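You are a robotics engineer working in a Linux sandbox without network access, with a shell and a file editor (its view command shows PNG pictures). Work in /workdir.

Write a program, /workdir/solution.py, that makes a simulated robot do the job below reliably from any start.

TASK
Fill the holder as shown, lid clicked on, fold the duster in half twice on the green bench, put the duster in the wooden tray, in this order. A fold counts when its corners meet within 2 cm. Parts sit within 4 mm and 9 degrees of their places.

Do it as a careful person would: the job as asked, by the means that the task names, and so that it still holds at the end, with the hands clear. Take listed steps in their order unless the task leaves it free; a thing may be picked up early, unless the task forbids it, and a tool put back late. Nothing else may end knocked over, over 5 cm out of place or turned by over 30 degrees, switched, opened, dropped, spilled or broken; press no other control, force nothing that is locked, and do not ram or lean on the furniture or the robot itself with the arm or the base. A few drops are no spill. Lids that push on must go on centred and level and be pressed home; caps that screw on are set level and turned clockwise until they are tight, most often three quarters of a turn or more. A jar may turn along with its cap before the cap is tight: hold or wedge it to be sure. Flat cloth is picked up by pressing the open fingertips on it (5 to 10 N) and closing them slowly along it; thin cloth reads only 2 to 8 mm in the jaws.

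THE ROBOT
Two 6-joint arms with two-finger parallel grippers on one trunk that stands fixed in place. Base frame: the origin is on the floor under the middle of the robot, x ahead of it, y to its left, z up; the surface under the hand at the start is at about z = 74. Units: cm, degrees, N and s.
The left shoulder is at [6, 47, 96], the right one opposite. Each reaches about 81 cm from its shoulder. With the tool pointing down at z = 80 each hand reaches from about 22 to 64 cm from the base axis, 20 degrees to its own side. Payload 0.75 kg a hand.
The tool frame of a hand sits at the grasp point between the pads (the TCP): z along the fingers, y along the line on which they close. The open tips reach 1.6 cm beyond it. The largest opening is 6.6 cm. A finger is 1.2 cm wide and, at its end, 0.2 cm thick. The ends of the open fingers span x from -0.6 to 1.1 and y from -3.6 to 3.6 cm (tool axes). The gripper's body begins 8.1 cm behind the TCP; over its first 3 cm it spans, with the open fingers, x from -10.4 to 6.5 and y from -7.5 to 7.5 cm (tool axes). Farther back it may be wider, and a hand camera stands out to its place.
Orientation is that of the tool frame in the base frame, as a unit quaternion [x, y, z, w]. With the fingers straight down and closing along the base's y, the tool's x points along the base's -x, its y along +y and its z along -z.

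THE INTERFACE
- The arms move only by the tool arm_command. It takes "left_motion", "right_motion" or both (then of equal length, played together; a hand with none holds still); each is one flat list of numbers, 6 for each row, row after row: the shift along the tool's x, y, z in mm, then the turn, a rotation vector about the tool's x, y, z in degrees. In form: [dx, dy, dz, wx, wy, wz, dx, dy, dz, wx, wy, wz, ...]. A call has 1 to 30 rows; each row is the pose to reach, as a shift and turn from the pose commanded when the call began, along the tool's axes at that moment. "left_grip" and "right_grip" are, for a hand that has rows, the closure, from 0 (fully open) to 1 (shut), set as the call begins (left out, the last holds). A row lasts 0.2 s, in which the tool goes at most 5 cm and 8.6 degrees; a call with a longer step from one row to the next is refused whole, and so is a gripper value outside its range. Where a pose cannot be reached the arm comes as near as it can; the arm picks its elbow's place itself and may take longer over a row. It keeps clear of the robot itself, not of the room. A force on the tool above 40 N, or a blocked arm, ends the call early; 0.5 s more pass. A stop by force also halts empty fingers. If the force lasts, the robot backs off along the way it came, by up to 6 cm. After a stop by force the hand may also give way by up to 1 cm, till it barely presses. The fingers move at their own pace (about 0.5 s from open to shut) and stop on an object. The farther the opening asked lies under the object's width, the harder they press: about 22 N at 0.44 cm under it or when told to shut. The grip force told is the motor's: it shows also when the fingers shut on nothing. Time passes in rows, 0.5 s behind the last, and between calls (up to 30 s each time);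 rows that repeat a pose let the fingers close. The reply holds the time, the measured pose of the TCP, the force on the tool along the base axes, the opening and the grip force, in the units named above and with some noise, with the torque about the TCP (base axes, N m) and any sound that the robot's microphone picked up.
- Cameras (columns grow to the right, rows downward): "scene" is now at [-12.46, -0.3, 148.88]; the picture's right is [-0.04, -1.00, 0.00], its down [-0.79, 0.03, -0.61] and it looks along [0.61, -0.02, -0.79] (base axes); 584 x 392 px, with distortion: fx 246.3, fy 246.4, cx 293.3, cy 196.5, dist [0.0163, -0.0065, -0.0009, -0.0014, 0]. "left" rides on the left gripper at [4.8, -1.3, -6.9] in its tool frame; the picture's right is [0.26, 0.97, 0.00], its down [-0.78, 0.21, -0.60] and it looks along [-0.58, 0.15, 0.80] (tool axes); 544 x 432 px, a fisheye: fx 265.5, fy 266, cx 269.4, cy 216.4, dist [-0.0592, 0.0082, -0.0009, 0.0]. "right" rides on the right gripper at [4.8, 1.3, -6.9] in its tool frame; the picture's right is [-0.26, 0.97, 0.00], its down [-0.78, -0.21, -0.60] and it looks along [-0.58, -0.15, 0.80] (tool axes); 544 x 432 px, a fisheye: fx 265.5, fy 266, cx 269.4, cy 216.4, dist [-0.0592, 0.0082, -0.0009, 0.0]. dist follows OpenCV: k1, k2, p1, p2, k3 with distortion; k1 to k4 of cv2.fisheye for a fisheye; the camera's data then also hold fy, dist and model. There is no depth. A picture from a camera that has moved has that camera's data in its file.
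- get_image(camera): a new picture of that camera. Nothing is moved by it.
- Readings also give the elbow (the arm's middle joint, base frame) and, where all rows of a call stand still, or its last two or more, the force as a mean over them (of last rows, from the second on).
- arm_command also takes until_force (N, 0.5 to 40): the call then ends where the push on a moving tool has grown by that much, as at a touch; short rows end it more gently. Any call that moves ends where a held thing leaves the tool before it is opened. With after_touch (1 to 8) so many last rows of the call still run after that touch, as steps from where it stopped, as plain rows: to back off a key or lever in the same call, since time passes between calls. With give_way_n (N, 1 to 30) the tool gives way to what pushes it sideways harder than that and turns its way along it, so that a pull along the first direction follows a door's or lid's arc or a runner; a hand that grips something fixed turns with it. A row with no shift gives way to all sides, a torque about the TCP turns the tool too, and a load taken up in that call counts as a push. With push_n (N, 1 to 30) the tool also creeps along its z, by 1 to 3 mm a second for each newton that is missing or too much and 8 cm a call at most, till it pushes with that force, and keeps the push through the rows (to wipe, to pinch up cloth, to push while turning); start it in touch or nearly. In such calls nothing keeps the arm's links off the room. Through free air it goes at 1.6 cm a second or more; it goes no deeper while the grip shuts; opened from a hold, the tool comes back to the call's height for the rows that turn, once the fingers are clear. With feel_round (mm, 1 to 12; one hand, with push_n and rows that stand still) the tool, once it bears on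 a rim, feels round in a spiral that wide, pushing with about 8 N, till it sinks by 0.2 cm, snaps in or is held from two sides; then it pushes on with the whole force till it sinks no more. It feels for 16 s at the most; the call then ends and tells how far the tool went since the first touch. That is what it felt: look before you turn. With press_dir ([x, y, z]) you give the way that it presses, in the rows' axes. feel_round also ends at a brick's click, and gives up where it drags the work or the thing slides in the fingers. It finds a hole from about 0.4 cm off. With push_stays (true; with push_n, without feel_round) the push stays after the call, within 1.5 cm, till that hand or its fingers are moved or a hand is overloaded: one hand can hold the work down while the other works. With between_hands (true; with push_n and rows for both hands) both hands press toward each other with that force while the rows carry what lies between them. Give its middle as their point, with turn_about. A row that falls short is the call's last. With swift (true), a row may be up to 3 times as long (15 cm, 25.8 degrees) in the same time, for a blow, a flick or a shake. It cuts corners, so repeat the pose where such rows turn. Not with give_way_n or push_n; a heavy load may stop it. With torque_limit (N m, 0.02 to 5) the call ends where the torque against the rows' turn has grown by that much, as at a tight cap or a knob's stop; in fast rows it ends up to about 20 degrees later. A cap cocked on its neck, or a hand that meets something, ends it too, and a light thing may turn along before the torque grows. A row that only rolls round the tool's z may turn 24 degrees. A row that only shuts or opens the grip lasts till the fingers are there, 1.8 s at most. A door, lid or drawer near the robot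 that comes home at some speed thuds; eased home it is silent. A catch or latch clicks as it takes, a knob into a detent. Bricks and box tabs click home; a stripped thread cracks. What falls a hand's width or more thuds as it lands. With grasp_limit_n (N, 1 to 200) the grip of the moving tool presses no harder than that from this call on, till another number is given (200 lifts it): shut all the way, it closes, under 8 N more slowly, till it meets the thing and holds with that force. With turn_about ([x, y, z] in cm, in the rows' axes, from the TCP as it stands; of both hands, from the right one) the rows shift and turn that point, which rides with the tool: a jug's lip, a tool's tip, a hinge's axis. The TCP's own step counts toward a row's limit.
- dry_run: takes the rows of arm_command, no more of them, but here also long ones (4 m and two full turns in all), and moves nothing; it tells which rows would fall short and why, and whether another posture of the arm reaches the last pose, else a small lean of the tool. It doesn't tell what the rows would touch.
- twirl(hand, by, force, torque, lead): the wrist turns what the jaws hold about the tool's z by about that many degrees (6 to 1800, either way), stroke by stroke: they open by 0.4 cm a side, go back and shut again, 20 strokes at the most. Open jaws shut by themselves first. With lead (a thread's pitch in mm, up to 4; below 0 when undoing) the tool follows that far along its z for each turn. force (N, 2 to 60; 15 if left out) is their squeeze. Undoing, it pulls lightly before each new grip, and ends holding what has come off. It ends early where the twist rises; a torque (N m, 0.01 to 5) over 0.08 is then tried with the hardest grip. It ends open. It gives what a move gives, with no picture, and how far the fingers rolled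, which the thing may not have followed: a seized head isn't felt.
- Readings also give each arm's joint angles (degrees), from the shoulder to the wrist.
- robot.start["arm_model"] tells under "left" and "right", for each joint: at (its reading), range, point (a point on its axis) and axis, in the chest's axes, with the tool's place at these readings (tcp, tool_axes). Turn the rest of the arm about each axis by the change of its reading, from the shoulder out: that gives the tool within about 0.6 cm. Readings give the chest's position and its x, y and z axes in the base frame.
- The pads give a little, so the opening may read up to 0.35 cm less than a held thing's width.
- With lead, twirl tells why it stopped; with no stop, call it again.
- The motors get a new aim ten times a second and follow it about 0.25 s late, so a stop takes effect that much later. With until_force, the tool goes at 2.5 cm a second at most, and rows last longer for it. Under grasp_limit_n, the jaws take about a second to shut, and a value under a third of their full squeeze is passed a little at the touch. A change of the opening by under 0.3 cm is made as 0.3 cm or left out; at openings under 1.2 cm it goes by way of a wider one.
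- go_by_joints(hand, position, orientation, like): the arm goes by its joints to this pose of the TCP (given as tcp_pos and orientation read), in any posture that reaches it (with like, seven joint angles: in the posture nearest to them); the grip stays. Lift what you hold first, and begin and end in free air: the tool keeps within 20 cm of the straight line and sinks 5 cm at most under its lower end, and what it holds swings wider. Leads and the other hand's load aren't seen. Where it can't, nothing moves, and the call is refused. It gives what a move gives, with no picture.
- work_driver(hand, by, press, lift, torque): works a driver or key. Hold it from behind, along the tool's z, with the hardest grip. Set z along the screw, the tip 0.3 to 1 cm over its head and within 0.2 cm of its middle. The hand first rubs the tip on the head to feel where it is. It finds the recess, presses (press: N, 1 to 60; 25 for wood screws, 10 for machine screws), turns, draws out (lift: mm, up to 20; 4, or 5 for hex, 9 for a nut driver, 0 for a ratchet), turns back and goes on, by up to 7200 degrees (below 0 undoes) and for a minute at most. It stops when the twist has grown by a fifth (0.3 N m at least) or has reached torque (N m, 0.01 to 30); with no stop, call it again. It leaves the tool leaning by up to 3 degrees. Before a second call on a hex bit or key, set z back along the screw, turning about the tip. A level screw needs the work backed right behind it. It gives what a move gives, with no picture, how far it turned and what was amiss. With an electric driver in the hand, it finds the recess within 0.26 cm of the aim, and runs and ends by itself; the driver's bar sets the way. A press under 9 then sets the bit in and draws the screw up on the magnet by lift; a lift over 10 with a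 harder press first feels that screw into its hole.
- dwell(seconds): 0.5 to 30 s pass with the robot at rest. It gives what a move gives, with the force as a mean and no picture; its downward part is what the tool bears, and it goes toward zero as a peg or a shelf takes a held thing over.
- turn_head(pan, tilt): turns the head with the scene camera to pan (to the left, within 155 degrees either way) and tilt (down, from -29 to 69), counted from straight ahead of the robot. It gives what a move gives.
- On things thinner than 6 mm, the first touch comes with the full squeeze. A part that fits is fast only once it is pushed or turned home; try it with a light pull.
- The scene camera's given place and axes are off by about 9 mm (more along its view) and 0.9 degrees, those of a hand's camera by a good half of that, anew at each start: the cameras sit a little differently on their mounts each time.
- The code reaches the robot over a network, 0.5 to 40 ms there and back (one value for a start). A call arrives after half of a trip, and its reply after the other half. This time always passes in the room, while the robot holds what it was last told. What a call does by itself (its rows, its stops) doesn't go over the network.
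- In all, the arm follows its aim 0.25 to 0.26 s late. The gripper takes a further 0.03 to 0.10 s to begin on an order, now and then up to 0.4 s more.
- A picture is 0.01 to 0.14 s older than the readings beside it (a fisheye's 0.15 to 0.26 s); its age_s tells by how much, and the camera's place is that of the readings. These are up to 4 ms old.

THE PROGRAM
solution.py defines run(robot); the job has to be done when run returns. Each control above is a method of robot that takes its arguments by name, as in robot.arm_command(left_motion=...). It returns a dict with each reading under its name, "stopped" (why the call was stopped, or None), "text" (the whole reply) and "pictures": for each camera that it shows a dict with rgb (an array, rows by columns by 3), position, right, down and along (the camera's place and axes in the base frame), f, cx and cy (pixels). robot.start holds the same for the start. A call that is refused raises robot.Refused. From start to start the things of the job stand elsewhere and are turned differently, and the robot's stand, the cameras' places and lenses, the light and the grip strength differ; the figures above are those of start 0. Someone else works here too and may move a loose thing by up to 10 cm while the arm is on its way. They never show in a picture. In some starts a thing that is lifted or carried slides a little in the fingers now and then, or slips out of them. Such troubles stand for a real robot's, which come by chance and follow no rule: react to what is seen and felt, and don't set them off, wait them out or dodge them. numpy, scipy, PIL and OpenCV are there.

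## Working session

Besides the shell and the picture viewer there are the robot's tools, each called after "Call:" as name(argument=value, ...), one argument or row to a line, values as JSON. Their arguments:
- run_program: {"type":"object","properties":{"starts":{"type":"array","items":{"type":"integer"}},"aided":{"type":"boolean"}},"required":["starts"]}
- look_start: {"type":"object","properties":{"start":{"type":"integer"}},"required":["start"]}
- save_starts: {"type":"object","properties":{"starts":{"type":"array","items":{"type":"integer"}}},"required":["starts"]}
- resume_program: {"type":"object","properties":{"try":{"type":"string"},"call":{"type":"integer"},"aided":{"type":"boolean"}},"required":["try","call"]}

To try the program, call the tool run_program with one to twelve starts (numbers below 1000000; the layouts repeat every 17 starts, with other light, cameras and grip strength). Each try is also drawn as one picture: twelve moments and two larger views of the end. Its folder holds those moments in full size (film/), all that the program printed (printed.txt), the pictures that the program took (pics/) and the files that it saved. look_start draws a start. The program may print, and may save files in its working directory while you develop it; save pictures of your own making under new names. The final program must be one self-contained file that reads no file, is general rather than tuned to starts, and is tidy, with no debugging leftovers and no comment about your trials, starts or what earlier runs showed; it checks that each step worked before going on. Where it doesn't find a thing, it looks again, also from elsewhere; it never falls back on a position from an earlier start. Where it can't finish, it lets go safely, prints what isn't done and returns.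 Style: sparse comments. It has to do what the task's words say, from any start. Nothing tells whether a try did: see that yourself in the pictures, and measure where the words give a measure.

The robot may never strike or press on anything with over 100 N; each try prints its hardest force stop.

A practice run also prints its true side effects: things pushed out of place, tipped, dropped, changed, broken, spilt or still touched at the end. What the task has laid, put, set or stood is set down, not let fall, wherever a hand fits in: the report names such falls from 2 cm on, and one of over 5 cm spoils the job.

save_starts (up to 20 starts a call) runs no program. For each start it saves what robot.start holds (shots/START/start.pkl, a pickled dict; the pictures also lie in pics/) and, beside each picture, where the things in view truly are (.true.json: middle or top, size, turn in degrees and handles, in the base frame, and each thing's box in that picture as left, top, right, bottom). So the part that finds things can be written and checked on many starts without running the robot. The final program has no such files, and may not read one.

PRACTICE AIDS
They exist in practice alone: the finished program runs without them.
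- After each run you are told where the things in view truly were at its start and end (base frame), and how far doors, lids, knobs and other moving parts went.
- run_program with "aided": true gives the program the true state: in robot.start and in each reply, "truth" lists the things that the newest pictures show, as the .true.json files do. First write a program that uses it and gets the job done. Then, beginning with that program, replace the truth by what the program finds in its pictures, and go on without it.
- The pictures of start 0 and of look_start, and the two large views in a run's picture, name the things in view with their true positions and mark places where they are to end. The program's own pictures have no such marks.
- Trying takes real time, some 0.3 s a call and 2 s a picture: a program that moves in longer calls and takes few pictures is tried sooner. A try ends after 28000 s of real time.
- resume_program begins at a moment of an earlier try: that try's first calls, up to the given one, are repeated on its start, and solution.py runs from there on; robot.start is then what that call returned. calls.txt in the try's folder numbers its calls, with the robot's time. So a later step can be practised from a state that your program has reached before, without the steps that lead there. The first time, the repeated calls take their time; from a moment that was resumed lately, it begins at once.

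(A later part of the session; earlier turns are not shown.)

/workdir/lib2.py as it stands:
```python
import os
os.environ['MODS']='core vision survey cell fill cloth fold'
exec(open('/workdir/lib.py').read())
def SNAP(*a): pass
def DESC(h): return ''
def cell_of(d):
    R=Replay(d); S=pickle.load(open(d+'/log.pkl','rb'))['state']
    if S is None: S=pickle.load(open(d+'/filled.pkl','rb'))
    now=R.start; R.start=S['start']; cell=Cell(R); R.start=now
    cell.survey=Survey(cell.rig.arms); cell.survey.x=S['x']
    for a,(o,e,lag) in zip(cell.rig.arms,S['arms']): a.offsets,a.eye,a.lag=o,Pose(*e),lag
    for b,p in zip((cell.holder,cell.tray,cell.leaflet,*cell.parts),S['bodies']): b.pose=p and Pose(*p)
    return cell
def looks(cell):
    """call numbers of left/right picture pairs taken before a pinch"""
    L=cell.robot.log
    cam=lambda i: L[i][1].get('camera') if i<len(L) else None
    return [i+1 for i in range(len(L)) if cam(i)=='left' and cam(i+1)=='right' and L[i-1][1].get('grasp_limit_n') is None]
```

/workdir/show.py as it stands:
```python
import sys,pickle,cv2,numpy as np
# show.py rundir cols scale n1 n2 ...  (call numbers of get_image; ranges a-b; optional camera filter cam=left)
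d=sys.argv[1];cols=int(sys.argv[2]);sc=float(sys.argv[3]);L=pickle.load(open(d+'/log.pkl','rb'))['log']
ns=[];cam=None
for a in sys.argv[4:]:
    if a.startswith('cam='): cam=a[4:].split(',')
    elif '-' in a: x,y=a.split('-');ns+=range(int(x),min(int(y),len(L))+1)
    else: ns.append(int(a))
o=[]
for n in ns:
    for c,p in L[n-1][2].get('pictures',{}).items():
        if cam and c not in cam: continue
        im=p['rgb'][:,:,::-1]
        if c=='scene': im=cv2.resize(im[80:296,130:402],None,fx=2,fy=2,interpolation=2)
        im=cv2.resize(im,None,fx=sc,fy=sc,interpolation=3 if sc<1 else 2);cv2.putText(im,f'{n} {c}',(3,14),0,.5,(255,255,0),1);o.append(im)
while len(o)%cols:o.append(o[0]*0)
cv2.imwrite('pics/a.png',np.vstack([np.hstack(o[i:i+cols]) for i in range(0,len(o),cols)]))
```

```bash
cd /workdir; cat src/vision.py
```

```text
# ---------------------------------------------------------------- pictures

# Ranges of log(red/green), log(green/blue) and log(green), each counted from the bench's own colour.
COLOURS = {
    "green": ((-0.2, 0.07), (-0.12, 0.12), (-0.8, 0.5)),
    "yellow": ((0.12, 0.5), (0.27, 3.0), (-0.3, 2.0)),
    "sheen": ((0.2, 0.3), (0.25, 0.5), (0.2, 2.0)),
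    "wax": ((0.18, 0.4), (0.13, 0.8), (0.0, 2.0)),
    "red": ((0.4, 3.0), (-0.25, 0.08), (-2.0, 0.6)),
    "walnut": ((0.22, 0.5), (-0.08, 0.1), (-0.65, 0.2)),
    "umber": ((0.2, 0.6), (-0.1, 0.22), (-3.0, -0.6)),
    "amber": ((0.45, 1.0), (0.22, 1.5), (-1.3, 0.2)),
    "cream": ((0.11, 0.32), (-0.03, 0.26), (-0.4, 2.0)),
    "straw": ((0.18, 0.4), (0.2, 0.48), (-0.6, 2.0)),
    "beech": ((0.3, 0.56), (0.1, 0.32), (-1.1, 0.7)),
    "black": ((0.0, 0.26), (-0.22, 0.12), (-3.0, -0.85)),
    "grey": ((0.04, 0.2), (-0.26, -0.08), (-1.3, 0.3)),
    "paper": ((0.06, 0.32), (-0.3, -0.03), (0.25, 2.0)),
}

# The finger on the +y side with the jaws shut: corners of its sections, from the tip to the carriage.
FINGER = [((-0.19, 0.78), (0.0, 0.23), TIP), ((-1.45, 1.5), (0.33, 1.85), -1.8), ((-2.15, 1.9), (0.52, 2.55), -3.75),
          ((-2.5, 2.75), (0.6, 2.7), -4.7), ((-2.6, 2.9), (0.6, 2.7), -5.3), ((-2.1, 2.2), (0.6, 2.7), -6.6)]
FINGER_LINES = [((-0.19, -0.01, TIP), (-1.8, 0.43, -2.8), (0, 1, 0)),
                ((0.77, 0.23, TIP), (1.68, 2.11, -2.8), (-0.5, -1, 0)),
                ((-0.15, -0.01, TIP), (0.8, -0.01, TIP), (0, 0, -1))]


def sample(image, pixels, how=cv2.INTER_LINEAR):
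    flat = np.asarray(pixels, np.float32).reshape(-1, 2)
    grid = np.zeros((len(flat) // 512 + 1, 512, 2), np.float32)
    grid.reshape(-1, 2)[:len(flat)] = flat
    values = cv2.remap(image, grid, None, how).reshape(-1, *image.shape[2:])
    return values[:len(flat)].reshape(pixels.shape[:-1] + image.shape[2:])


class View:
    """One picture, with its lens, its colours and the pixels that the hand leaves free."""

    def __init__(self, picture, arm=None):
        self.lens = picture
        self.told = self.pose = camera_pose(picture)
        self.arm = arm
        rgb = np.ascontiguousarray(picture["rgb"], np.uint8)
        lab = cv2.cvtColor(rgb.astype(np.float32) / 255, cv2.COLOR_RGB2LAB)
        self.lab = cv2.GaussianBlur(lab * np.float32([1.5, 1.5, 1.5]), (0, 0), 0.6)
        logs = np.log(cv2.GaussianBlur(rgb.astype(np.float32), (0, 0), 0.7) + 12)
        self.tones = np.dstack([logs[..., 0] - logs[..., 1], logs[..., 1] - logs[..., 2], logs[..., 1]])
        self.maps = {}
        self.lit = np.ones(rgb.shape[:2], np.uint8)
        if arm:
            self.width, self.q = arm.width, arm.q
            rows, columns = np.indices(self.lit.shape)
            radius = np.hypot(columns - picture["cx"], rows - picture["cy"])
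            rim = np.percentile(radius[rgb.max(2) > 45], 99.5)
            self.lit = (radius < rim).astype(np.uint8)
        self.free = self.lit
        self.refresh()
        self.tones -= self.bench_tone()

    def refresh(self):
        if not self.arm:
            return
        self.tool = self.arm.forward(self.q + self.arm.offsets)
        self.pose = self.tool @ self.arm.eye
        hidden = np.zeros_like(self.lit)
        for side in (-1, 1):
            rings = [np.array([[x, side * (y + self.width / 2), z] for x in xs for y in ys]) for xs, ys, z in FINGER]
            for a, b in zip(rings, rings[1:]):
                for s in np.arange(4) / 4:
                    piece = np.r_[a + s * (b - a), a + (s + 0.25) * (b - a)]
                    cv2.fillConvexPoly(hidden, cv2.convexHull(self.project(self.tool(piece)).astype(np.int32)), 1)
        self.free = self.lit & (1 - cv2.dilate(hidden, np.ones((7, 7), np.uint8)))

    def bench_tone(self):
        spots = np.mgrid[25:95:0.7, -65:65:0.7, BENCH:BENCH + 1].reshape(3, -1).T
        pixels = self.project(spots)
        tones = sample(self.tones, pixels[self.sees(pixels)])
        if len(tones) < 50:
            tones = self.tones[self.free > 0]
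        unlike = tones[:, 0] + np.maximum(0, np.abs(tones[:, 1] - 0.17) - 0.15) + np.maximum(0, 4.2 - tones[:, 2])
        tone = np.median(tones[unlike <= np.percentile(unlike, 12)], 0)
        for _ in range(4):
            near = (np.abs(tones - tone) < (0.07, 0.07, 0.5)).all(1)
            tone = np.median(tones[near], 0) if near.any() else tone
        return tone

    def project(self, points):
        x, y, z = np.moveaxis((points - self.pose.p) @ self.pose.R, -1, 0)
        k = self.lens["dist"]
        if self.lens["model"] == "fisheye":
            radius = np.hypot(x, y) + 1e-9
            angle = np.minimum(np.arctan2(radius, z), 1.8)
            a2 = angle * angle
            gain = angle * (1 + a2 * (k[0] + a2 * (k[1] + a2 * (k[2] + a2 * k[3])))) / radius
            x, y = x * gain, y * gain
        else:
            z = np.maximum(z, 0.5 * np.hypot(x, y))
            x, y = x / z, y / z
            r2 = x * x + y * y
            gain = 1 + r2 * (k[0] + r2 * k[1])
            x, y = (x * gain + 2 * k[2] * x * y + k[3] * (r2 + 2 * x * x),
                    y * gain + 2 * k[3] * x * y + k[2] * (r2 + 2 * y * y))
        return np.stack([x * self.lens["f"] + self.lens["cx"], y * self.lens["fy"] + self.lens["cy"]], -1)

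    def on_plane(self, points, z):
        """Where the lines of sight through the points meet the level z."""
        rays = points - self.pose.p
        return self.pose.p + rays * (z - self.pose.p[2]) / rays[..., 2:]

    def sees(self, pixels):
        return sample(self.free, pixels, cv2.INTER_NEAREST) > 0

    def likeness(self, colours):
        """How well each pixel fits one of the colours named, from 0 to 1."""
        if colours not in self.maps:
            fits = []
            for name in colours.split():
                low, high = np.float32(COLOURS[name]).T
                beyond = np.maximum(0, np.maximum(low - self.tones, self.tones - high)) / np.float32([0.045, 0.05, 0.15])
                fits.append(np.exp(-(beyond ** 2).sum(2)))
            self.maps[colours] = np.max(fits, 0)
        return self.maps[colours]


# ---------------------------------------------------------------- shapes

class Body:
    """A rigid thing. Its surface is given as points, its edges as points with the face beside them."""

    symmetry = halo = last_seen = None
    channels = (1.0, 1.0, 1.0)

    def __init__(self, name):
        self.name = name
        self.pose = None
        self.skin_rows, self.edge_rows, self.colours = [], [], []

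    def colour_index(self, colours):
        if colours not in self.colours:
            self.colours.append(colours)
        return self.colours.index(colours)

    def add_skin(self, points, normals, colours):
        index = np.full(len(points), self.colour_index(colours))
        self.skin_rows.append(np.c_[points, np.broadcast_to(normals, points.shape), index])

    def add_edge(self, points, tangents, inward, normals, colours):
        vectors = [np.broadcast_to(v, points.shape) for v in (tangents, inward, normals)]
        self.edge_rows.append(np.column_stack([points, *vectors, np.full(len(points), self.colour_index(colours))]))

    def add_border(self, corners, normal, colours, spacing, sign=1):
        """Straight edges round a face, or with sign -1 round a hole in it."""
        corners = np.array(corners, float)
        for a, b in zip(corners, np.roll(corners, -1, 0)):
            n = max(2, int(np.linalg.norm(b - a) / spacing))
            inward = unit(np.cross(normal, b - a))
            inward *= sign * np.sign(inward @ (corners.mean(0) - a))
            self.add_edge(a + np.outer((np.arange(n) + 1) / (n + 1), b - a), unit(b - a), inward, normal, colours)

    def add_block(self, half_x, half_y, height, top, sides, spacing):
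        foot = np.array([[half_x, half_y, 0], [-half_x, half_y, 0], [-half_x, -half_y, 0], [half_x, -half_y, 0]])
        self.add_border(foot + height * UP, UP, top, spacing)
        for a, b in zip(foot, np.roll(foot, -1, 0)) if sides else ():
            self.add_border([a, b, b + height * UP, a + height * UP], unit(a + b), sides, spacing)

    def finish(self):
        self.skin, self.edges = np.vstack(self.skin_rows), np.vstack(self.edge_rows)

    def contour(self, eye):
        """The edges seen from eye, in the body's own frame."""
        facing = (unit(eye - self.edges[:, :3]) * self.edges[:, 9:12]).sum(1)
        return self.edges[facing > 0.12]

    def surround(self, R, rays):
        """Points just outside the outline, where the bench is expected to show."""
        if self.halo is not None:
            return self.halo @ R.T
        axis = R[:, 2]
        across = unit(np.cross(axis, rays))[:, None]
        ahead = unit(np.cross(rays, across[:, 0]))[:, None]
        levels = np.linspace(0, self.height, 5)[:, None] * axis
        wide = 1.2 * self.radius + 0.5
        long = wide * np.abs(rays @ axis)[:, None, None] + 0.5
        return np.concatenate([levels + wide * across, levels - wide * across,
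                               levels[-1] + long * ahead, levels[0] - long * ahead], 1)

    def depth_outside(self, points):
        """Roughly how far points in the body's own frame lie outside it."""
        across = np.abs(points[..., :2]) - self.half
        along = np.abs(points[..., 2] - self.height / 2) - self.height / 2
        beyond = np.concatenate([across, along[..., None]], -1)
        return np.linalg.norm(np.maximum(beyond, 0), axis=-1) + np.minimum(beyond.max(-1), 0)

    def solid(self):
        """Points all through the body."""
        r = self.radius
        points = np.mgrid[-r:r:7j, -r:r:7j, 0:self.height:9j].reshape(3, -1).T
        return points[self.depth_outside(points) < 0.25]

    def hides(self, points, eye):
        rays = points[:, None] + unit(eye - points)[:, None] * (0.2 + 16 * np.linspace(0, 1, 36)[:, None] ** 1.6)
        return (self.depth_outside(self.pose.inverse()(rays)) < -0.04).any(1)


def ring(n):
    angles = (np.arange(n) + 0.5) * 2 * np.pi / n
    out = np.c_[np.cos(angles), np.sin(angles), np.zeros(n)]
    return out, np.cross(UP, out)


class Turned(Body):
    """A round thing, from its profile: rows of radius, height and the colours up to the next row."""

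    def __init__(self, name, profile):
        super().__init__(name)
        self.radii, self.levels = np.array([row[:2] for row in profile], float).T
        self.radius, self.height = self.radii.max(), self.levels.max()
        self.bands = []
        for i, (r0, z0, colours) in enumerate(profile[:-1]):
            if not colours:
                continue
            r1, z1 = profile[i + 1][:2]
            length = np.hypot(r1 - r0, z1 - z0)
            dr, dz = (r1 - r0) / length, (z1 - z0) / length
            self.bands.append((r0, z0, dr, dz, length, self.colour_index(colours)))
            for r, z, sign, neighbour in ((r0, z0, 1, profile[i - 1]), (r1, z1, -1, profile[i + 1])):
                if r > 0 and neighbour[2] != colours:
                    out, along = ring(int(12 + 14 * r))
                    self.add_edge(r * out + z * UP, along, sign * (dr * out + dz * UP), dz * out - dr * UP, colours)
            n = int(np.ceil(length / 1.0))
            for s in (np.arange(n) + 0.5) * length / n:
                out = ring(int(4 + 4 * (r0 + s * dr)))[0]
                self.add_skin((r0 + s * dr) * out + (z0 + s * dz) * UP, dz * out - dr * UP, colours)
        self.finish()

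    def contour(self, eye):
        rows = [super().contour(eye)]
        for r0, z0, dr, dz, length, index in self.bands:
            cosine = (r0 + dr * (eye[2] - z0) / (dz + 1e-9)) / np.hypot(*eye[:2])
            if abs(cosine) > 0.92 or length < 0.6:
                continue
            s = np.arange(0.2, length - 0.1, 0.3)[:, None]
            for angle in np.arctan2(eye[1], eye[0]) + np.array([-1, 1]) * np.arccos(cosine):
                out = np.array([np.cos(angle), np.sin(angle), 0])
                normal, along = dz * out - dr * UP, dr * out + dz * UP
                rest = np.tile(np.r_[along, -normal, normal, index], (len(s), 1))
                rows.append(np.c_[r0 * out + z0 * UP + s * along, rest])
        return np.vstack(rows)

    def depth_outside(self, points):
        z = points[..., 2]
        across = np.hypot(points[..., 0], points[..., 1]) - np.interp(z, self.levels[:-1], self.radii[:-1])
        along = np.abs(z - self.height / 2) - self.height / 2
        return np.hypot(np.maximum(across, 0), np.maximum(along, 0)) + np.minimum(np.maximum(across, along), 0)


class Eased(Body):
    """A square block with rounded edges, given by their centre lines; only its outline is sharp enough to fit."""

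    symmetry = 90

    def add_rounds(self, points, tangent, faces, colours):
        for yaw in range(0, 360, 90):
            R = turn([0, 0, yaw])
            self.add_edge(np.array(points) @ R.T, R @ tangent, R @ faces[0], R @ faces[1], colours)

    def contour(self, eye):
        rows = self.edges
        ray = unit(eye - rows[:, :3])
        outline = (ray * rows[:, 6:9]).sum(1) * (ray * rows[:, 9:12]).sum(1) < 0
        rows, out = rows[outline], unit(np.cross(rows[:, 3:6], ray))[outline]
        out *= np.sign((out * (rows[:, 6:9] + rows[:, 9:12])).sum(1))[:, None]
        points = rows[:, :3] - self.depth_outside(rows[:, :3])[:, None] * out
        return np.c_[points, rows[:, 3:6], -out, out, rows[:, 12]]


class Stick(Eased):
    half, radius, height = (0.8, 0.8), 0.8, 6.2

    def __init__(self, name, colours):
        super().__init__(name)
        self.add_rounds([[0.62, 0.62, z] for z in np.arange(0.4, 5.9, 0.25)], UP, (AHEAD, LEFT), colours)
        for z, face in ((0.18, -UP), (6.02, UP)):
            self.add_rounds([[0.62, y, z] for y in np.linspace(-0.5, 0.5, 7)], LEFT, (AHEAD, face), colours)
        side = np.array([[0.8, y, z] for y in (-0.35, 0.35) for z in np.arange(0.6, 6, 1.0)])
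        for yaw in range(0, 360, 90):
            self.add_skin(side @ turn([0, 0, yaw]).T, turn([0, 0, yaw]) @ AHEAD, colours)
        self.add_skin(0.45 * ring(4)[0] + self.height * UP, UP, colours)
        self.finish()


class Holder(Body):
    """The block's +y end has the tin's socket; its +x side is the far one in the leaflet."""

    symmetry, half, height = 360, (4.0, 11.5), 2.38
    sockets = {"tin": (0, 7.6, 2.7), "bottle": (0, 0.8, 1.9), "brush": (0, -4.6, 1.5),
               "pale stick": (-2.1, -9.4, 0.9), "dark stick": (2.1, -9.4, 0.9)}

    def __init__(self):
        super().__init__("holder")
        self.add_block(*self.half, self.height, "walnut", None, 0.4)
        top = np.mgrid[-3.3:3.4:1.1, -10.8:10.9:1.2, self.height:self.height + 1].reshape(3, -1).T
        for name, (x, y, r) in self.sockets.items():
            centre = np.array([x, y, self.height])
            if "stick" in name:
                self.add_border(centre + r * 2 ** 0.5 * ring(4)[0], UP, "walnut", 0.25, -1)
            else:
                out, along = ring(int(12 + 14 * r))
                self.add_edge(centre + r * out, along, out, UP, "walnut")
            self.add_skin(centre + 0.5 * r * ring(10)[0], UP, "umber walnut" if r > 2 else "umber")
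            top = top[np.linalg.norm(top - centre, axis=1) > r + 0.4]
        self.add_skin(top, UP, "walnut")
        self.finish()
        self.halo = halo(4.9, 12.4, self.height)


class Tray(Eased):
    half, height, floor = (12.5, 12.5), 3.0, 0.5
    channels = (0.0, 1.3, 0.0)

    def __init__(self):
        super().__init__("tray")
        for x, z, face in ((12.22, 2.7, UP), (11.93, 0.54, -UP)):
            self.add_rounds([[x, y, z] for y in np.linspace(-10.5, 10.5, 31)], LEFT, (AHEAD, face), "beech walnut umber")
        self.add_skin(np.mgrid[-11.5:11.6:2.3, -11.5:11.6:2.3, 2.5:3].reshape(3, -1).T, UP, "beech umber walnut")
        self.finish()
        self.halo = halo(14.0, 14.0, 1.5)


class Leaflet(Body):
    """An A3 card that leans back; its frame lies in the middle of its foot."""

    slope, height = np.array([0.451, 0.0, 0.892]), 26.6

    def __init__(self):
        super().__init__("leaflet")
        normal, side = np.array([-0.892, 0.0, 0.451]), np.array([0.0, 1.0, 0.0])
        corners = [21 * side, -21 * side, 29.7 * self.slope - 21 * side, 29.7 * self.slope + 21 * side]
        self.add_border(corners, normal, "paper", 1.0)
        self.add_skin(np.array([s * self.slope + y * side for s in (1, 2, 9, 16, 28) for y in range(-20, 21, 2)]), normal, "paper")
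        self.finish()
        self.halo = np.array([[-1.5, y, 0] for y in range(-20, 21, 2)] + [[x, y, 0] for x in range(0, 12) for y in (-23, 23)])

    def depth_outside(self, points):
        x, y, z = np.moveaxis(points, -1, 0)
        return np.max([0.451 * z - 0.892 * x, np.abs(y) - 21, z - self.height], 0)


def halo(half_x, half_y, z):
    """Points just outside a block, where the bench is expected to show."""
    xs, ys = np.arange(-half_x, half_x, 1.0), np.arange(-half_y, half_y, 1.0)
    return np.array([[s * x, s * half_y, z] for x in xs for s in (-1, 1)] + [[s * half_x, s * y, z] for y in ys for s in (-1, 1)])


class Fingers(Body):
    """The outline of both fingers, in the tool frame."""

    def __init__(self, width):
        super().__init__("fingers")
        for side in (-1, 1):
            for a, b, inward in FINGER_LINES:
                a, b = (np.array([x, side * (y + width / 2), z]) for x, y, z in (a, b))
                n = int(5 * np.linalg.norm(b - a))
                points = a + np.outer((np.arange(n) + 1) / (n + 1), b - a)
                self.add_edge(points, unit(b - a), np.multiply(inward, (1, side, 1)), UP, "black grey")
        self.edges = np.vstack(self.edge_rows)

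    def contour(self, eye):
        return self.edges


def make_parts():
    return [
        Turned("tin", [(2.6, 0, None), (2.6, 1.27, "red beech"), (2.6, 2.9, None), (2.6, 4.05, None),
                       (2.35, 4.2, "wax"), (0, 4.2, None)]),
        Turned("lid", [(2.85, -0.05, "red"), (2.85, 1.04, None), (2.75, 1.2, "red walnut"), (0, 1.2, None)]),
        Turned("bottle", [(1.8, 0.15, "umber black amber"), (1.8, 1.95, "cream"), (1.8, 5.22, "amber"),
                          (1.8, 6.0, "amber"), (0.85, 7.5, None), (1.02, 7.8, "black"), (1.02, 9.35, None),
                          (1.0, 9.4, "grey black"), (0, 9.4, None)]),
        Turned("brush", [(1.38, 0.2, "beech umber"), (1.4, 2.35, "beech umber"), (0.84, 5.05, "beech umber"),
                         (1.11, 6.58, None), (1.11, 8.22, "cream straw"), (1.39, 11.2, "cream"), (0, 11.2, None)]),
        Stick("dark stick", "umber walnut"),
        Stick("pale stick", "straw cream"),
    ]


# ---------------------------------------------------------------- finding and fitting

def appearance(body, R, places, views, others=()):
    """For each place: how well the body shows there, turned by R (1 at best), and how much of it is in view."""
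    points, normals, index = body.skin[:, :3] @ R.T, body.skin[:, 3:6] @ R.T, body.skin[:, 6]
    gains, weights = np.zeros(len(places)), np.zeros(len(places))
    for view in views:
        free = view.free & (1 - covered(view, others))
        ray = unit(view.pose.p - places - points.mean(0))
        facing = np.maximum(ray @ normals.T - 0.1, 0)
        pixels = view.project(places[:, None] + points)
        weight = facing * sample(free, pixels, cv2.INTER_NEAREST) / (facing.sum(1)[:, None] + 1e-6)
        fit = np.zeros(weight.shape)
        for i, colours in enumerate(body.colours):
            fit[:, index == i] = sample(view.likeness(colours), pixels[:, index == i])
        share = weight.sum(1)
        pixels = view.project(places[:, None] + body.surround(R, ray))
        around = sample(free, pixels, cv2.INTER_NEAREST)
        clutter = (around * (1 - sample(view.likeness("green"), pixels))).sum(1)
        gains += (weight * (2 * fit - 1)).sum(1) - 0.7 * share * (clutter + 0.5) / (around.sum(1) + 1)
        weights += share
    return gains / (weights + 0.15 * len(views) ** 0.5), weights


def covered(view, bodies):
    mask = np.zeros_like(view.free)
    for body in bodies:
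        points = body.pose(np.r_[body.skin[:, :3], body.edges[:, :3]])
        cv2.fillConvexPoly(mask, cv2.convexHull(view.project(points).astype(np.int32)), 1)
    return mask


def search(body, views, xs, ys, turns, z=BENCH, others=()):
    """The best score and pose of the body on a grid of places, for any of the rotations given."""
    places = np.array([[x, y, z] for x in xs for y in ys])
    best = (-np.inf, None)
    for R in turns:
        scores = appearance(body, R, places, views, others)[0]
        if scores.max() > best[0]:
            best = (scores.max(), Pose(places[scores.argmax()], R))
    return best


def spun(body, pose, yaw):
    """The pose turned about the upright through the body's middle."""
    middle = body.height / 2 * UP
    R = turn([0, 0, yaw]) @ pose.R
    return Pose(pose(middle) - R @ middle, R)


def search_near(body, views, pose, reach, step, yaws=(0,), others=()):
    offsets = np.arange(-reach, reach + step / 2, step)
    found = [search(body, views, p.p[0] + offsets, p.p[1] + offsets, [p.R], p.p[2], others)
             for p in (spun(body, pose, yaw) for yaw in yaws)]
    return max(found, key=lambda pair: pair[0])


def best_fit(fits):
    return max(fits, key=lambda fit: fit.merit)


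def match_edges(body, pose, view, reach, others):
    """Pairs the body's visible edge points with the picture's edges within reach pixels."""
    rows = body.contour(pose.inverse()(view.pose.p))
    points = pose(rows[:, :3])
    pixels = view.project(points)
    own = isinstance(body, Fingers)
    keep = sample(view.lit if own else view.free, pixels, cv2.INTER_NEAREST) > 0
    for other in others:
        keep[keep] = ~other.hides(points[keep], view.pose.p)
    if isinstance(body, Turned):
        before, body.pose = body.pose, pose
        keep[keep] = ~body.hides(points[keep], view.pose.p)
        body.pose = before
    rows, points, pixels = rows[keep], points[keep], pixels[keep]
    along = unit(view.project(points + 0.01 * rows[:, 3:6] @ pose.R.T) - pixels)
    across = np.c_[-along[:, 1], along[:, 0]]
    across *= np.sign((across * (view.project(points + 0.01 * rows[:, 6:9] @ pose.R.T) - pixels)).sum(1))[:, None]
    steps = np.arange(-reach - 1.0, reach + 1.1, 0.5)
    track = pixels[:, None] + across[:, None] * steps[:, None]
    profile = sum(sample(view.lab, track + k * along[:, None]) for k in (-1.2, 0, 1.2)) / 3
    slope = np.linalg.norm((profile[:, 2:] - profile[:, :-2]) * body.channels, axis=2)
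    steps, track = steps[1:-1], track[:, 1:-1]
    fit = np.zeros(slope.shape)
    for i, colours in enumerate(body.colours):
        mine = rows[:, 12] == i
        fit[mine] = sample(view.likeness(colours), track[mine] + 2 * across[mine, None])
    peak = np.zeros(slope.shape, bool)
    peak[:, 1:-1] = (slope[:, 1:-1] >= slope[:, :-2]) & (slope[:, 1:-1] > slope[:, 2:])
    peak &= sample(view.lit if own else view.free, track, cv2.INTER_NEAREST) > 0
    merit = peak * (slope > 3) * np.sqrt(slope) * (0.25 + fit) * np.exp(-0.5 * (steps / reach) ** 2)
    n, i = np.arange(len(rows)), np.clip(merit.argmax(1), 1, len(steps) - 2)
    a, b, c = slope[n, i - 1], slope[n, i], slope[n, i + 1]
    found = merit[n, i] > 0
    offset = steps[i] + 0.25 * (a - c) / np.minimum(a - 2 * b + c, -1e-6)
    weight = np.minimum(b / 10, 1) * (0.3 + 0.7 * fit[n, i])
    return rows[found, :3], (pixels + across * offset[:, None])[found], across[found], weight[found], len(rows)


class Fit:
    """A body's pose fitted to the edges in views; spread is how far it may stray (cm and degrees)."""

    def __init__(self, body, views, guess, spread, reaches=(6, 4, 2.5, 2), others=(), pivot=(0, 0, 0), start=None):
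        stiffness = np.diag(1 / np.square(spread))
        pose = start or guess
        nearest = min(np.linalg.norm(pose(body.edges[:, :3].mean(0)) - view.pose.p) for view in views)
        zoom = 1.0 if isinstance(body, Fingers) else np.clip(14 / nearest, 1.0, 1.6)
        for reach in zoom * np.array(reaches):
            matches = [match_edges(body, pose, view, reach, others) for view in views]
            for _ in range(4):
                J, misses, weights = self.equations(pose, pivot, views, matches)
                scale = max(0.5, reach / 4)
                weights = weights / (1 + (misses / scale) ** 2) / (2.5 * scale) ** 2
                self.information = J.T @ (J * weights[:, None])
                strayed = np.r_[pose(pivot) - guess(pivot), turn_of(pose.R @ guess.R.T)]
                x = -np.linalg.solve(self.information + stiffness, J.T @ (weights * misses) + stiffness @ strayed)
                R = turn(x[3:]) @ pose.R
                pose = Pose(pose(pivot) + x[:3] - R @ pivot, R)
        self.pose = pose
        self.expected = sum(match[4] for match in matches)
        self.support = (np.abs(misses) < zoom).sum() / max(self.expected, 25)
        self.merit = (1 / (1 + (2 * misses / zoom) ** 2)).sum() / max(self.expected, 25)
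        self.doubt = np.sqrt(np.diag(np.linalg.inv(self.information + stiffness)))

    @staticmethod
    def equations(pose, pivot, views, matches):
        blocks = []
        for view, (local, pixels, across, weight, _) in zip(views, matches):
            points = pose(local)
            now = view.project(points)
            slope = np.column_stack([((view.project(points + 1e-3 * e) - now) * across).sum(1) / 1e-3 for e in np.eye(3)])
            spin = np.radians(np.cross(points - pose(pivot), slope))
            blocks.append(np.c_[slope, spin, ((now - pixels) * across).sum(1), weight])
        table = np.vstack(blocks)
        return table[:, :6], table[:, 6], table[:, 7]
```

```bash
cd /workdir; python show.py runs/126_start3 4 0.7 166-174; cp pics/a.png pics/b.png; python show.py runs/126_start12 4 0.7 171-179; python -c "
import cv2,numpy as np
cv2.imwrite('pics/a.png',np.vstack([cv2.imread('pics/b.png'),cv2.imread('pics/a.png')]))"; cat lib.py; cat src/dev.py; cat t75.py
```

```text
import pickle,json,sys,os
for f in os.environ.get('MODS','core vision survey cell fill').split():
    exec(compile(open(f'/workdir/src/{f}.py').read(),f'/workdir/src/{f}.py','exec'))
np.set_printoptions(precision=2,suppress=True,linewidth=200)
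def draw(view,bodies,sc=2,box=None,gamma=.8):
    im=cv2.resize((255*(view.lens['rgb']/255.)**gamma).astype(np.uint8),None,fx=sc,fy=sc,interpolation=2)
    cv2.drawContours(im,cv2.findContours(cv2.resize(view.free,None,fx=sc,fy=sc,interpolation=0),1,1)[0],-1,(255,0,255),1)
    for b,pose in bodies:
        l,px,ac,w,n=match_edges(b,pose,view,2,[])
        for u in view.project(pose(b.contour(pose.inverse()(view.pose.p))[:,:3]))*sc+(sc-1)/2: cv2.circle(im,(int(u[0]*16),int(u[1]*16)),10,(0,255,255),-1,16,4)
    if box: im=im[int(box[1]*sc):int(box[3]*sc),int(box[0]*sc):int(box[2]*sc)]
    return im
def sheet(ims,cols,name='pics/a.png'):
    ims=list(ims)
    while len(ims)%cols: ims.append(ims[0]*0)
    cv2.imwrite(name,np.vstack([np.hstack(ims[i:i+cols]) for i in range(0,len(ims),cols)])[:,:,::-1])
def truth(s):
    T={}
    for c in ['scene','left','right']:
        for t in json.load(open(f'/workdir/shots/{s%17}/pics/000_{c}.true.json'))['things']: T[t['name']+('_top' if 'top' in t else '')]=t
    return T
NAMES={'tin':'polish tin','lid':'red lid','bottle':'lemon oil bottle','brush':'round wax brush','pale stick':'pale filler stick','dark stick':'dark filler stick'}
class Replay:
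    class Refused(Exception): pass
    def __init__(s,d):
        L=pickle.load(open(d+'/log.pkl','rb'));s.start=L['start'];s.log=L['log'];s.n=0;s.truth={};s.extra=L.get('extra')
    def __getattr__(s,name):
        def f(**kw):
            nm,k,r=s.log[s.n];s.n+=1;assert nm==name,(nm,name,s.n);return r
        return f
def DEV(*a): return ''
def view_at(cell,n):
    log=cell.robot.log
    r=next(log[i][2] for i in range(n-1,-1,-1) if 'left_tcp_pos' in log[i][2])
    for a in cell.rig.arms:
        a.q=np.array(r[a.side+'_joint angles'])[JOINTS];a.read(r)
    (c,p),=log[n-1][2]['pictures'].items()
    v=View(p,None if c=='scene' else getattr(cell.rig,c))
    if c=='scene': v.pose=cell.survey.head_pose(v)
    return v
def truth_at(cell,n):
    T={}
    for r in [cell.robot.start]+[l[2] for l in cell.robot.log[:n]]:
        for t in r.get('truth') or []: T[t['name']+('_top' if 'top' in t else '')]=t
    return T


# ---- development only
import pickle, time
STATE = ''
np.set_printoptions(precision=2, suppress=True, linewidth=200)


class Spy:
    def __init__(self, robot):
        self._r = robot; self.start = robot.start; self.Refused = robot.Refused
        self.state = None; self.log = []; self.truth = {}; self.n = 0; self.note(robot.start)

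    def note(self, r):
        for t in r.get("truth") or []:
            self.truth[t["name"] + ("_top" if "top" in t else "")] = t

    def __getattr__(self, name):
        def f(**kw):
            r = getattr(self._r, name)(**kw); self.n += 1
            self.note(r)
            self.log.append((name, kw, {k: v for k, v in r.items() if k != "text"}))
            extra = {k: v for k, v in r.items() if v is not None and not k.startswith(("stops so far", "stopped in", "left_", "right_", "chest", "head", "left j", "right j")) and k not in ("t", "text", "truth", "pictures", "taken")}
            if extra: print("   #%d" % self.n, str(extra).replace("the force on the tool changed by as much as was asked", "touch").split("; the commanded")[0].replace("{'stopped': ", ""), extra.get("heard", ""))
            return r
        return f

    def save(self):
        pickle.dump(dict(start=self.start, log=self.log, state=self.state), open("log.pkl", "wb"))


import builtins
def print(*a, **k):
    with open("debug.txt", "a") as f: builtins.print(*[round(float(x), 2) if isinstance(x, (float, np.floating)) else x for x in a], file=f)
    if a and str(a[0]).startswith(("TROUBLE", "Not done", "Done")): builtins.print(*a)


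NAMES = {'tin': 'polish tin', 'lid': 'red lid', 'bottle': 'lemon oil bottle', 'brush': 'round wax brush', 'pale stick': 'pale filler stick', 'dark stick': 'dark filler stick'}


def DEV(f, part):
    T = f.cell.robot.truth
    if NAMES[part.name] not in T or "green bench_top" not in T: return "#%d" % f.cell.robot.n
    t = T[NAMES[part.name]]; b = T["green bench_top"]["top"]
    x, y, _ = Holder.sockets.get(part.name, Holder.sockets["tin"])
    return "#%d true %s tilt %s" % (f.cell.robot.n, np.array(t["centre"]) - [b[0] - 10 + x, b[1] + 34 + y, 74 + part.height / 2], t.get("tilt"))


def dump_state(cell, name="state.pkl"):
    P = lambda p: None if p is None else (p.p, p.R)
    r = cell.rig.call("dwell", seconds=0.5)
    pickle.dump(dict(start=cell.robot.state["start"] if cell.robot.state else cell.robot.start, t=r["t"], key=r["left_tcp_pos"] + r["right_tcp_pos"], n=cell.robot.n, x=cell.survey.x,
                     arms=[(a.offsets, P(a.eye), a.lag) for a in cell.rig.arms],
                     bodies=[P(b.pose) for b in (cell.holder, cell.tray, cell.leaflet, *cell.parts)]), open(name, "wb"))
    print("state", name, cell.robot.n)


def load_state(spy, S=None):
    import glob
    now = spy.start
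    if S is None and STATE: S = pickle.load(open("/workdir/states/%s.pkl" % STATE, "rb"))
    if S is None:
        all = [pickle.load(open(f, "rb")) for f in glob.glob("/workdir/states/*.pkl")]
        S = min(all, key=lambda S: abs(S["t"] - now["t"]) + np.abs(np.array(S["key"]) - (now["left_tcp_pos"] + now["right_tcp_pos"])).sum())
    spy.start = S["start"]; spy.state = S
    cell = Cell(spy)
    cell.survey = Survey(cell.rig.arms); cell.survey.x = S["x"]
    for a, (o, e, lag) in zip(cell.rig.arms, S["arms"]):
        a.offsets, a.eye, a.lag = o, Pose(*e), lag
        a.read(now)
    for b, p in zip((cell.holder, cell.tray, cell.leaflet, *cell.parts), S["bodies"]):
        b.pose = p and Pose(*p)
    spy.start = now
    return cell


def SNAP(f, tag, cams):
    spy = f.cell.robot
    if "duster" not in spy.truth: return print(spy.n, tag, 'w', f.left.width, f.right.width)
    if not tag.startswith("outline"):
        for c in cams or ("scene",): spy.get_image(camera=c)
    d = spy.truth["duster"]; C = np.array(d["own_corners"]); D = np.linalg.norm(C[:, None] - C, axis=2); Q = C - C[3]
    S = lambda v: ' '.join('%.1f' % a for a in v).replace('-0.0', '0').replace('0.0', '0')
    w = ('w', f.left.width, f.right.width) if tag[:3] in 'pin han gri' else ()
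    if D.max() > 20:
        return print(spy.n, tag, 'c3', S(C[3][:2]), 'c0', S(Q[0, :2]), 'c1-2', S((C[1] - C[2])[:2]), 'c2', S(Q[2, :2]), *w)
    if tag != 'hanging': Q = Q @ turn([0, 0, 0 if C[3, 1] > -8 and tag[0] != '(' else heading(C.mean(0) - d['centre']) - 135])
    print(spy.n, tag, 'c3', S(C[3][:2]), 'x', S(Q[:3, 0]), 'y', S(Q[:3, 1]), *(('z', S(Q[:3, 2])) if np.abs(Q[:, 2]).max() > 0.45 else ()), 'ALL %.1f' % D.max(), *w)


def DESC(hands):
    return [(round(heading(-t.R[:, 0])), round(np.degrees(np.arcsin(-t.R[2, 0])))) for t in hands.values()]
import sys,time
exec(open('/workdir/lib2.py').read())
import builtins
def DEV(*a): return ''
d=sys.argv[1]; name=sys.argv[2]; N=int(sys.argv[3])
cell=cell_of(d); L=cell.robot.log
f=Filler(cell)
idx=[i+1 for i in range(len(L)) if L[i][0]=='get_image' and L[i][1]['camera']=='left']
f.views=[view_at(cell,n) for n in idx[:4]]
part=[p for p in cell.parts if p.name==name][0]
k=cell.parts.index(part)
for p in cell.parts[:k]: p.pose=f.seat(p,cell.holder.pose)
for p in cell.parts[k+1:]: p.pose=None
f.loose=[part]
rng=np.random.default_rng(0); H=cell.holder.pose.p
print=lambda *a,**k:None
ok=0
for i in range(N):
    while True:
        spot=np.array([rng.uniform(H[0]-28,H[0]+2),H[1]+rng.uniform(-16,14),BENCH]); yaw=rng.uniform(0,360)
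        part.pose=lying(part,spot,yaw)
        if spot[0]>24 and cell.holder.depth_outside(cell.holder.pose.inverse()(part.pose(part.solid()))).min()>0.1: break
    t=time.time(); start=part.pose; steps=[]
    try:
        for _ in range(4):
            seat=f.seat(part,cell.holder.pose,True)
            if not is_lying(part.pose) and f.plan(part,part.pose,seat): steps.append('seat'); ok+=1; break
            goal,(g,spin)=f.staging(part,seat); axes=g.R; steps.append('%s(%d)'%('lie' if is_lying(goal) else 'up',np.degrees(np.arcsin(-axes[2,0])))); part.pose=goal@spin
    except Setback as e: steps.append('FAIL')
    builtins.print((spot-H)[:2].round(0),round(yaw),steps,'%.1fs'%(time.time()-t))
builtins.print(ok,N,H)Traceback (most recent call last):
  File "/workdir/show.py", line 17, in <module>
    cv2.imwrite('pics/a.png',np.vstack([np.hstack(o[i:i+cols]) for i in range(0,len(o),cols)]))
                             ~~~~~~~~~^^^^^^^^^^^^^^^^^^^^^^^^^^^^^^^^^^^^^^^^^^^^^^^^^^^^^^^^
    return _nx.concatenate(arrs, 0, dtype=dtype, casting=casting)
           ~~~~~~~~~~~~~~~^^^^^^^^^^^^^^^^^^^^^^^^^^^^^^^^^^^^^^^
ValueError: need at least one array to concatenate
Traceback (most recent call last):
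  File "/workdir/show.py", line 17, in <module>
    cv2.imwrite('pics/a.png',np.vstack([np.hstack(o[i:i+cols]) for i in range(0,len(o),cols)]))
                             ~~~~~~~~~^^^^^^^^^^^^^^^^^^^^^^^^^^^^^^^^^^^^^^^^^^^^^^^^^^^^^^^^
ValueError: need at least one array to concatenate
```

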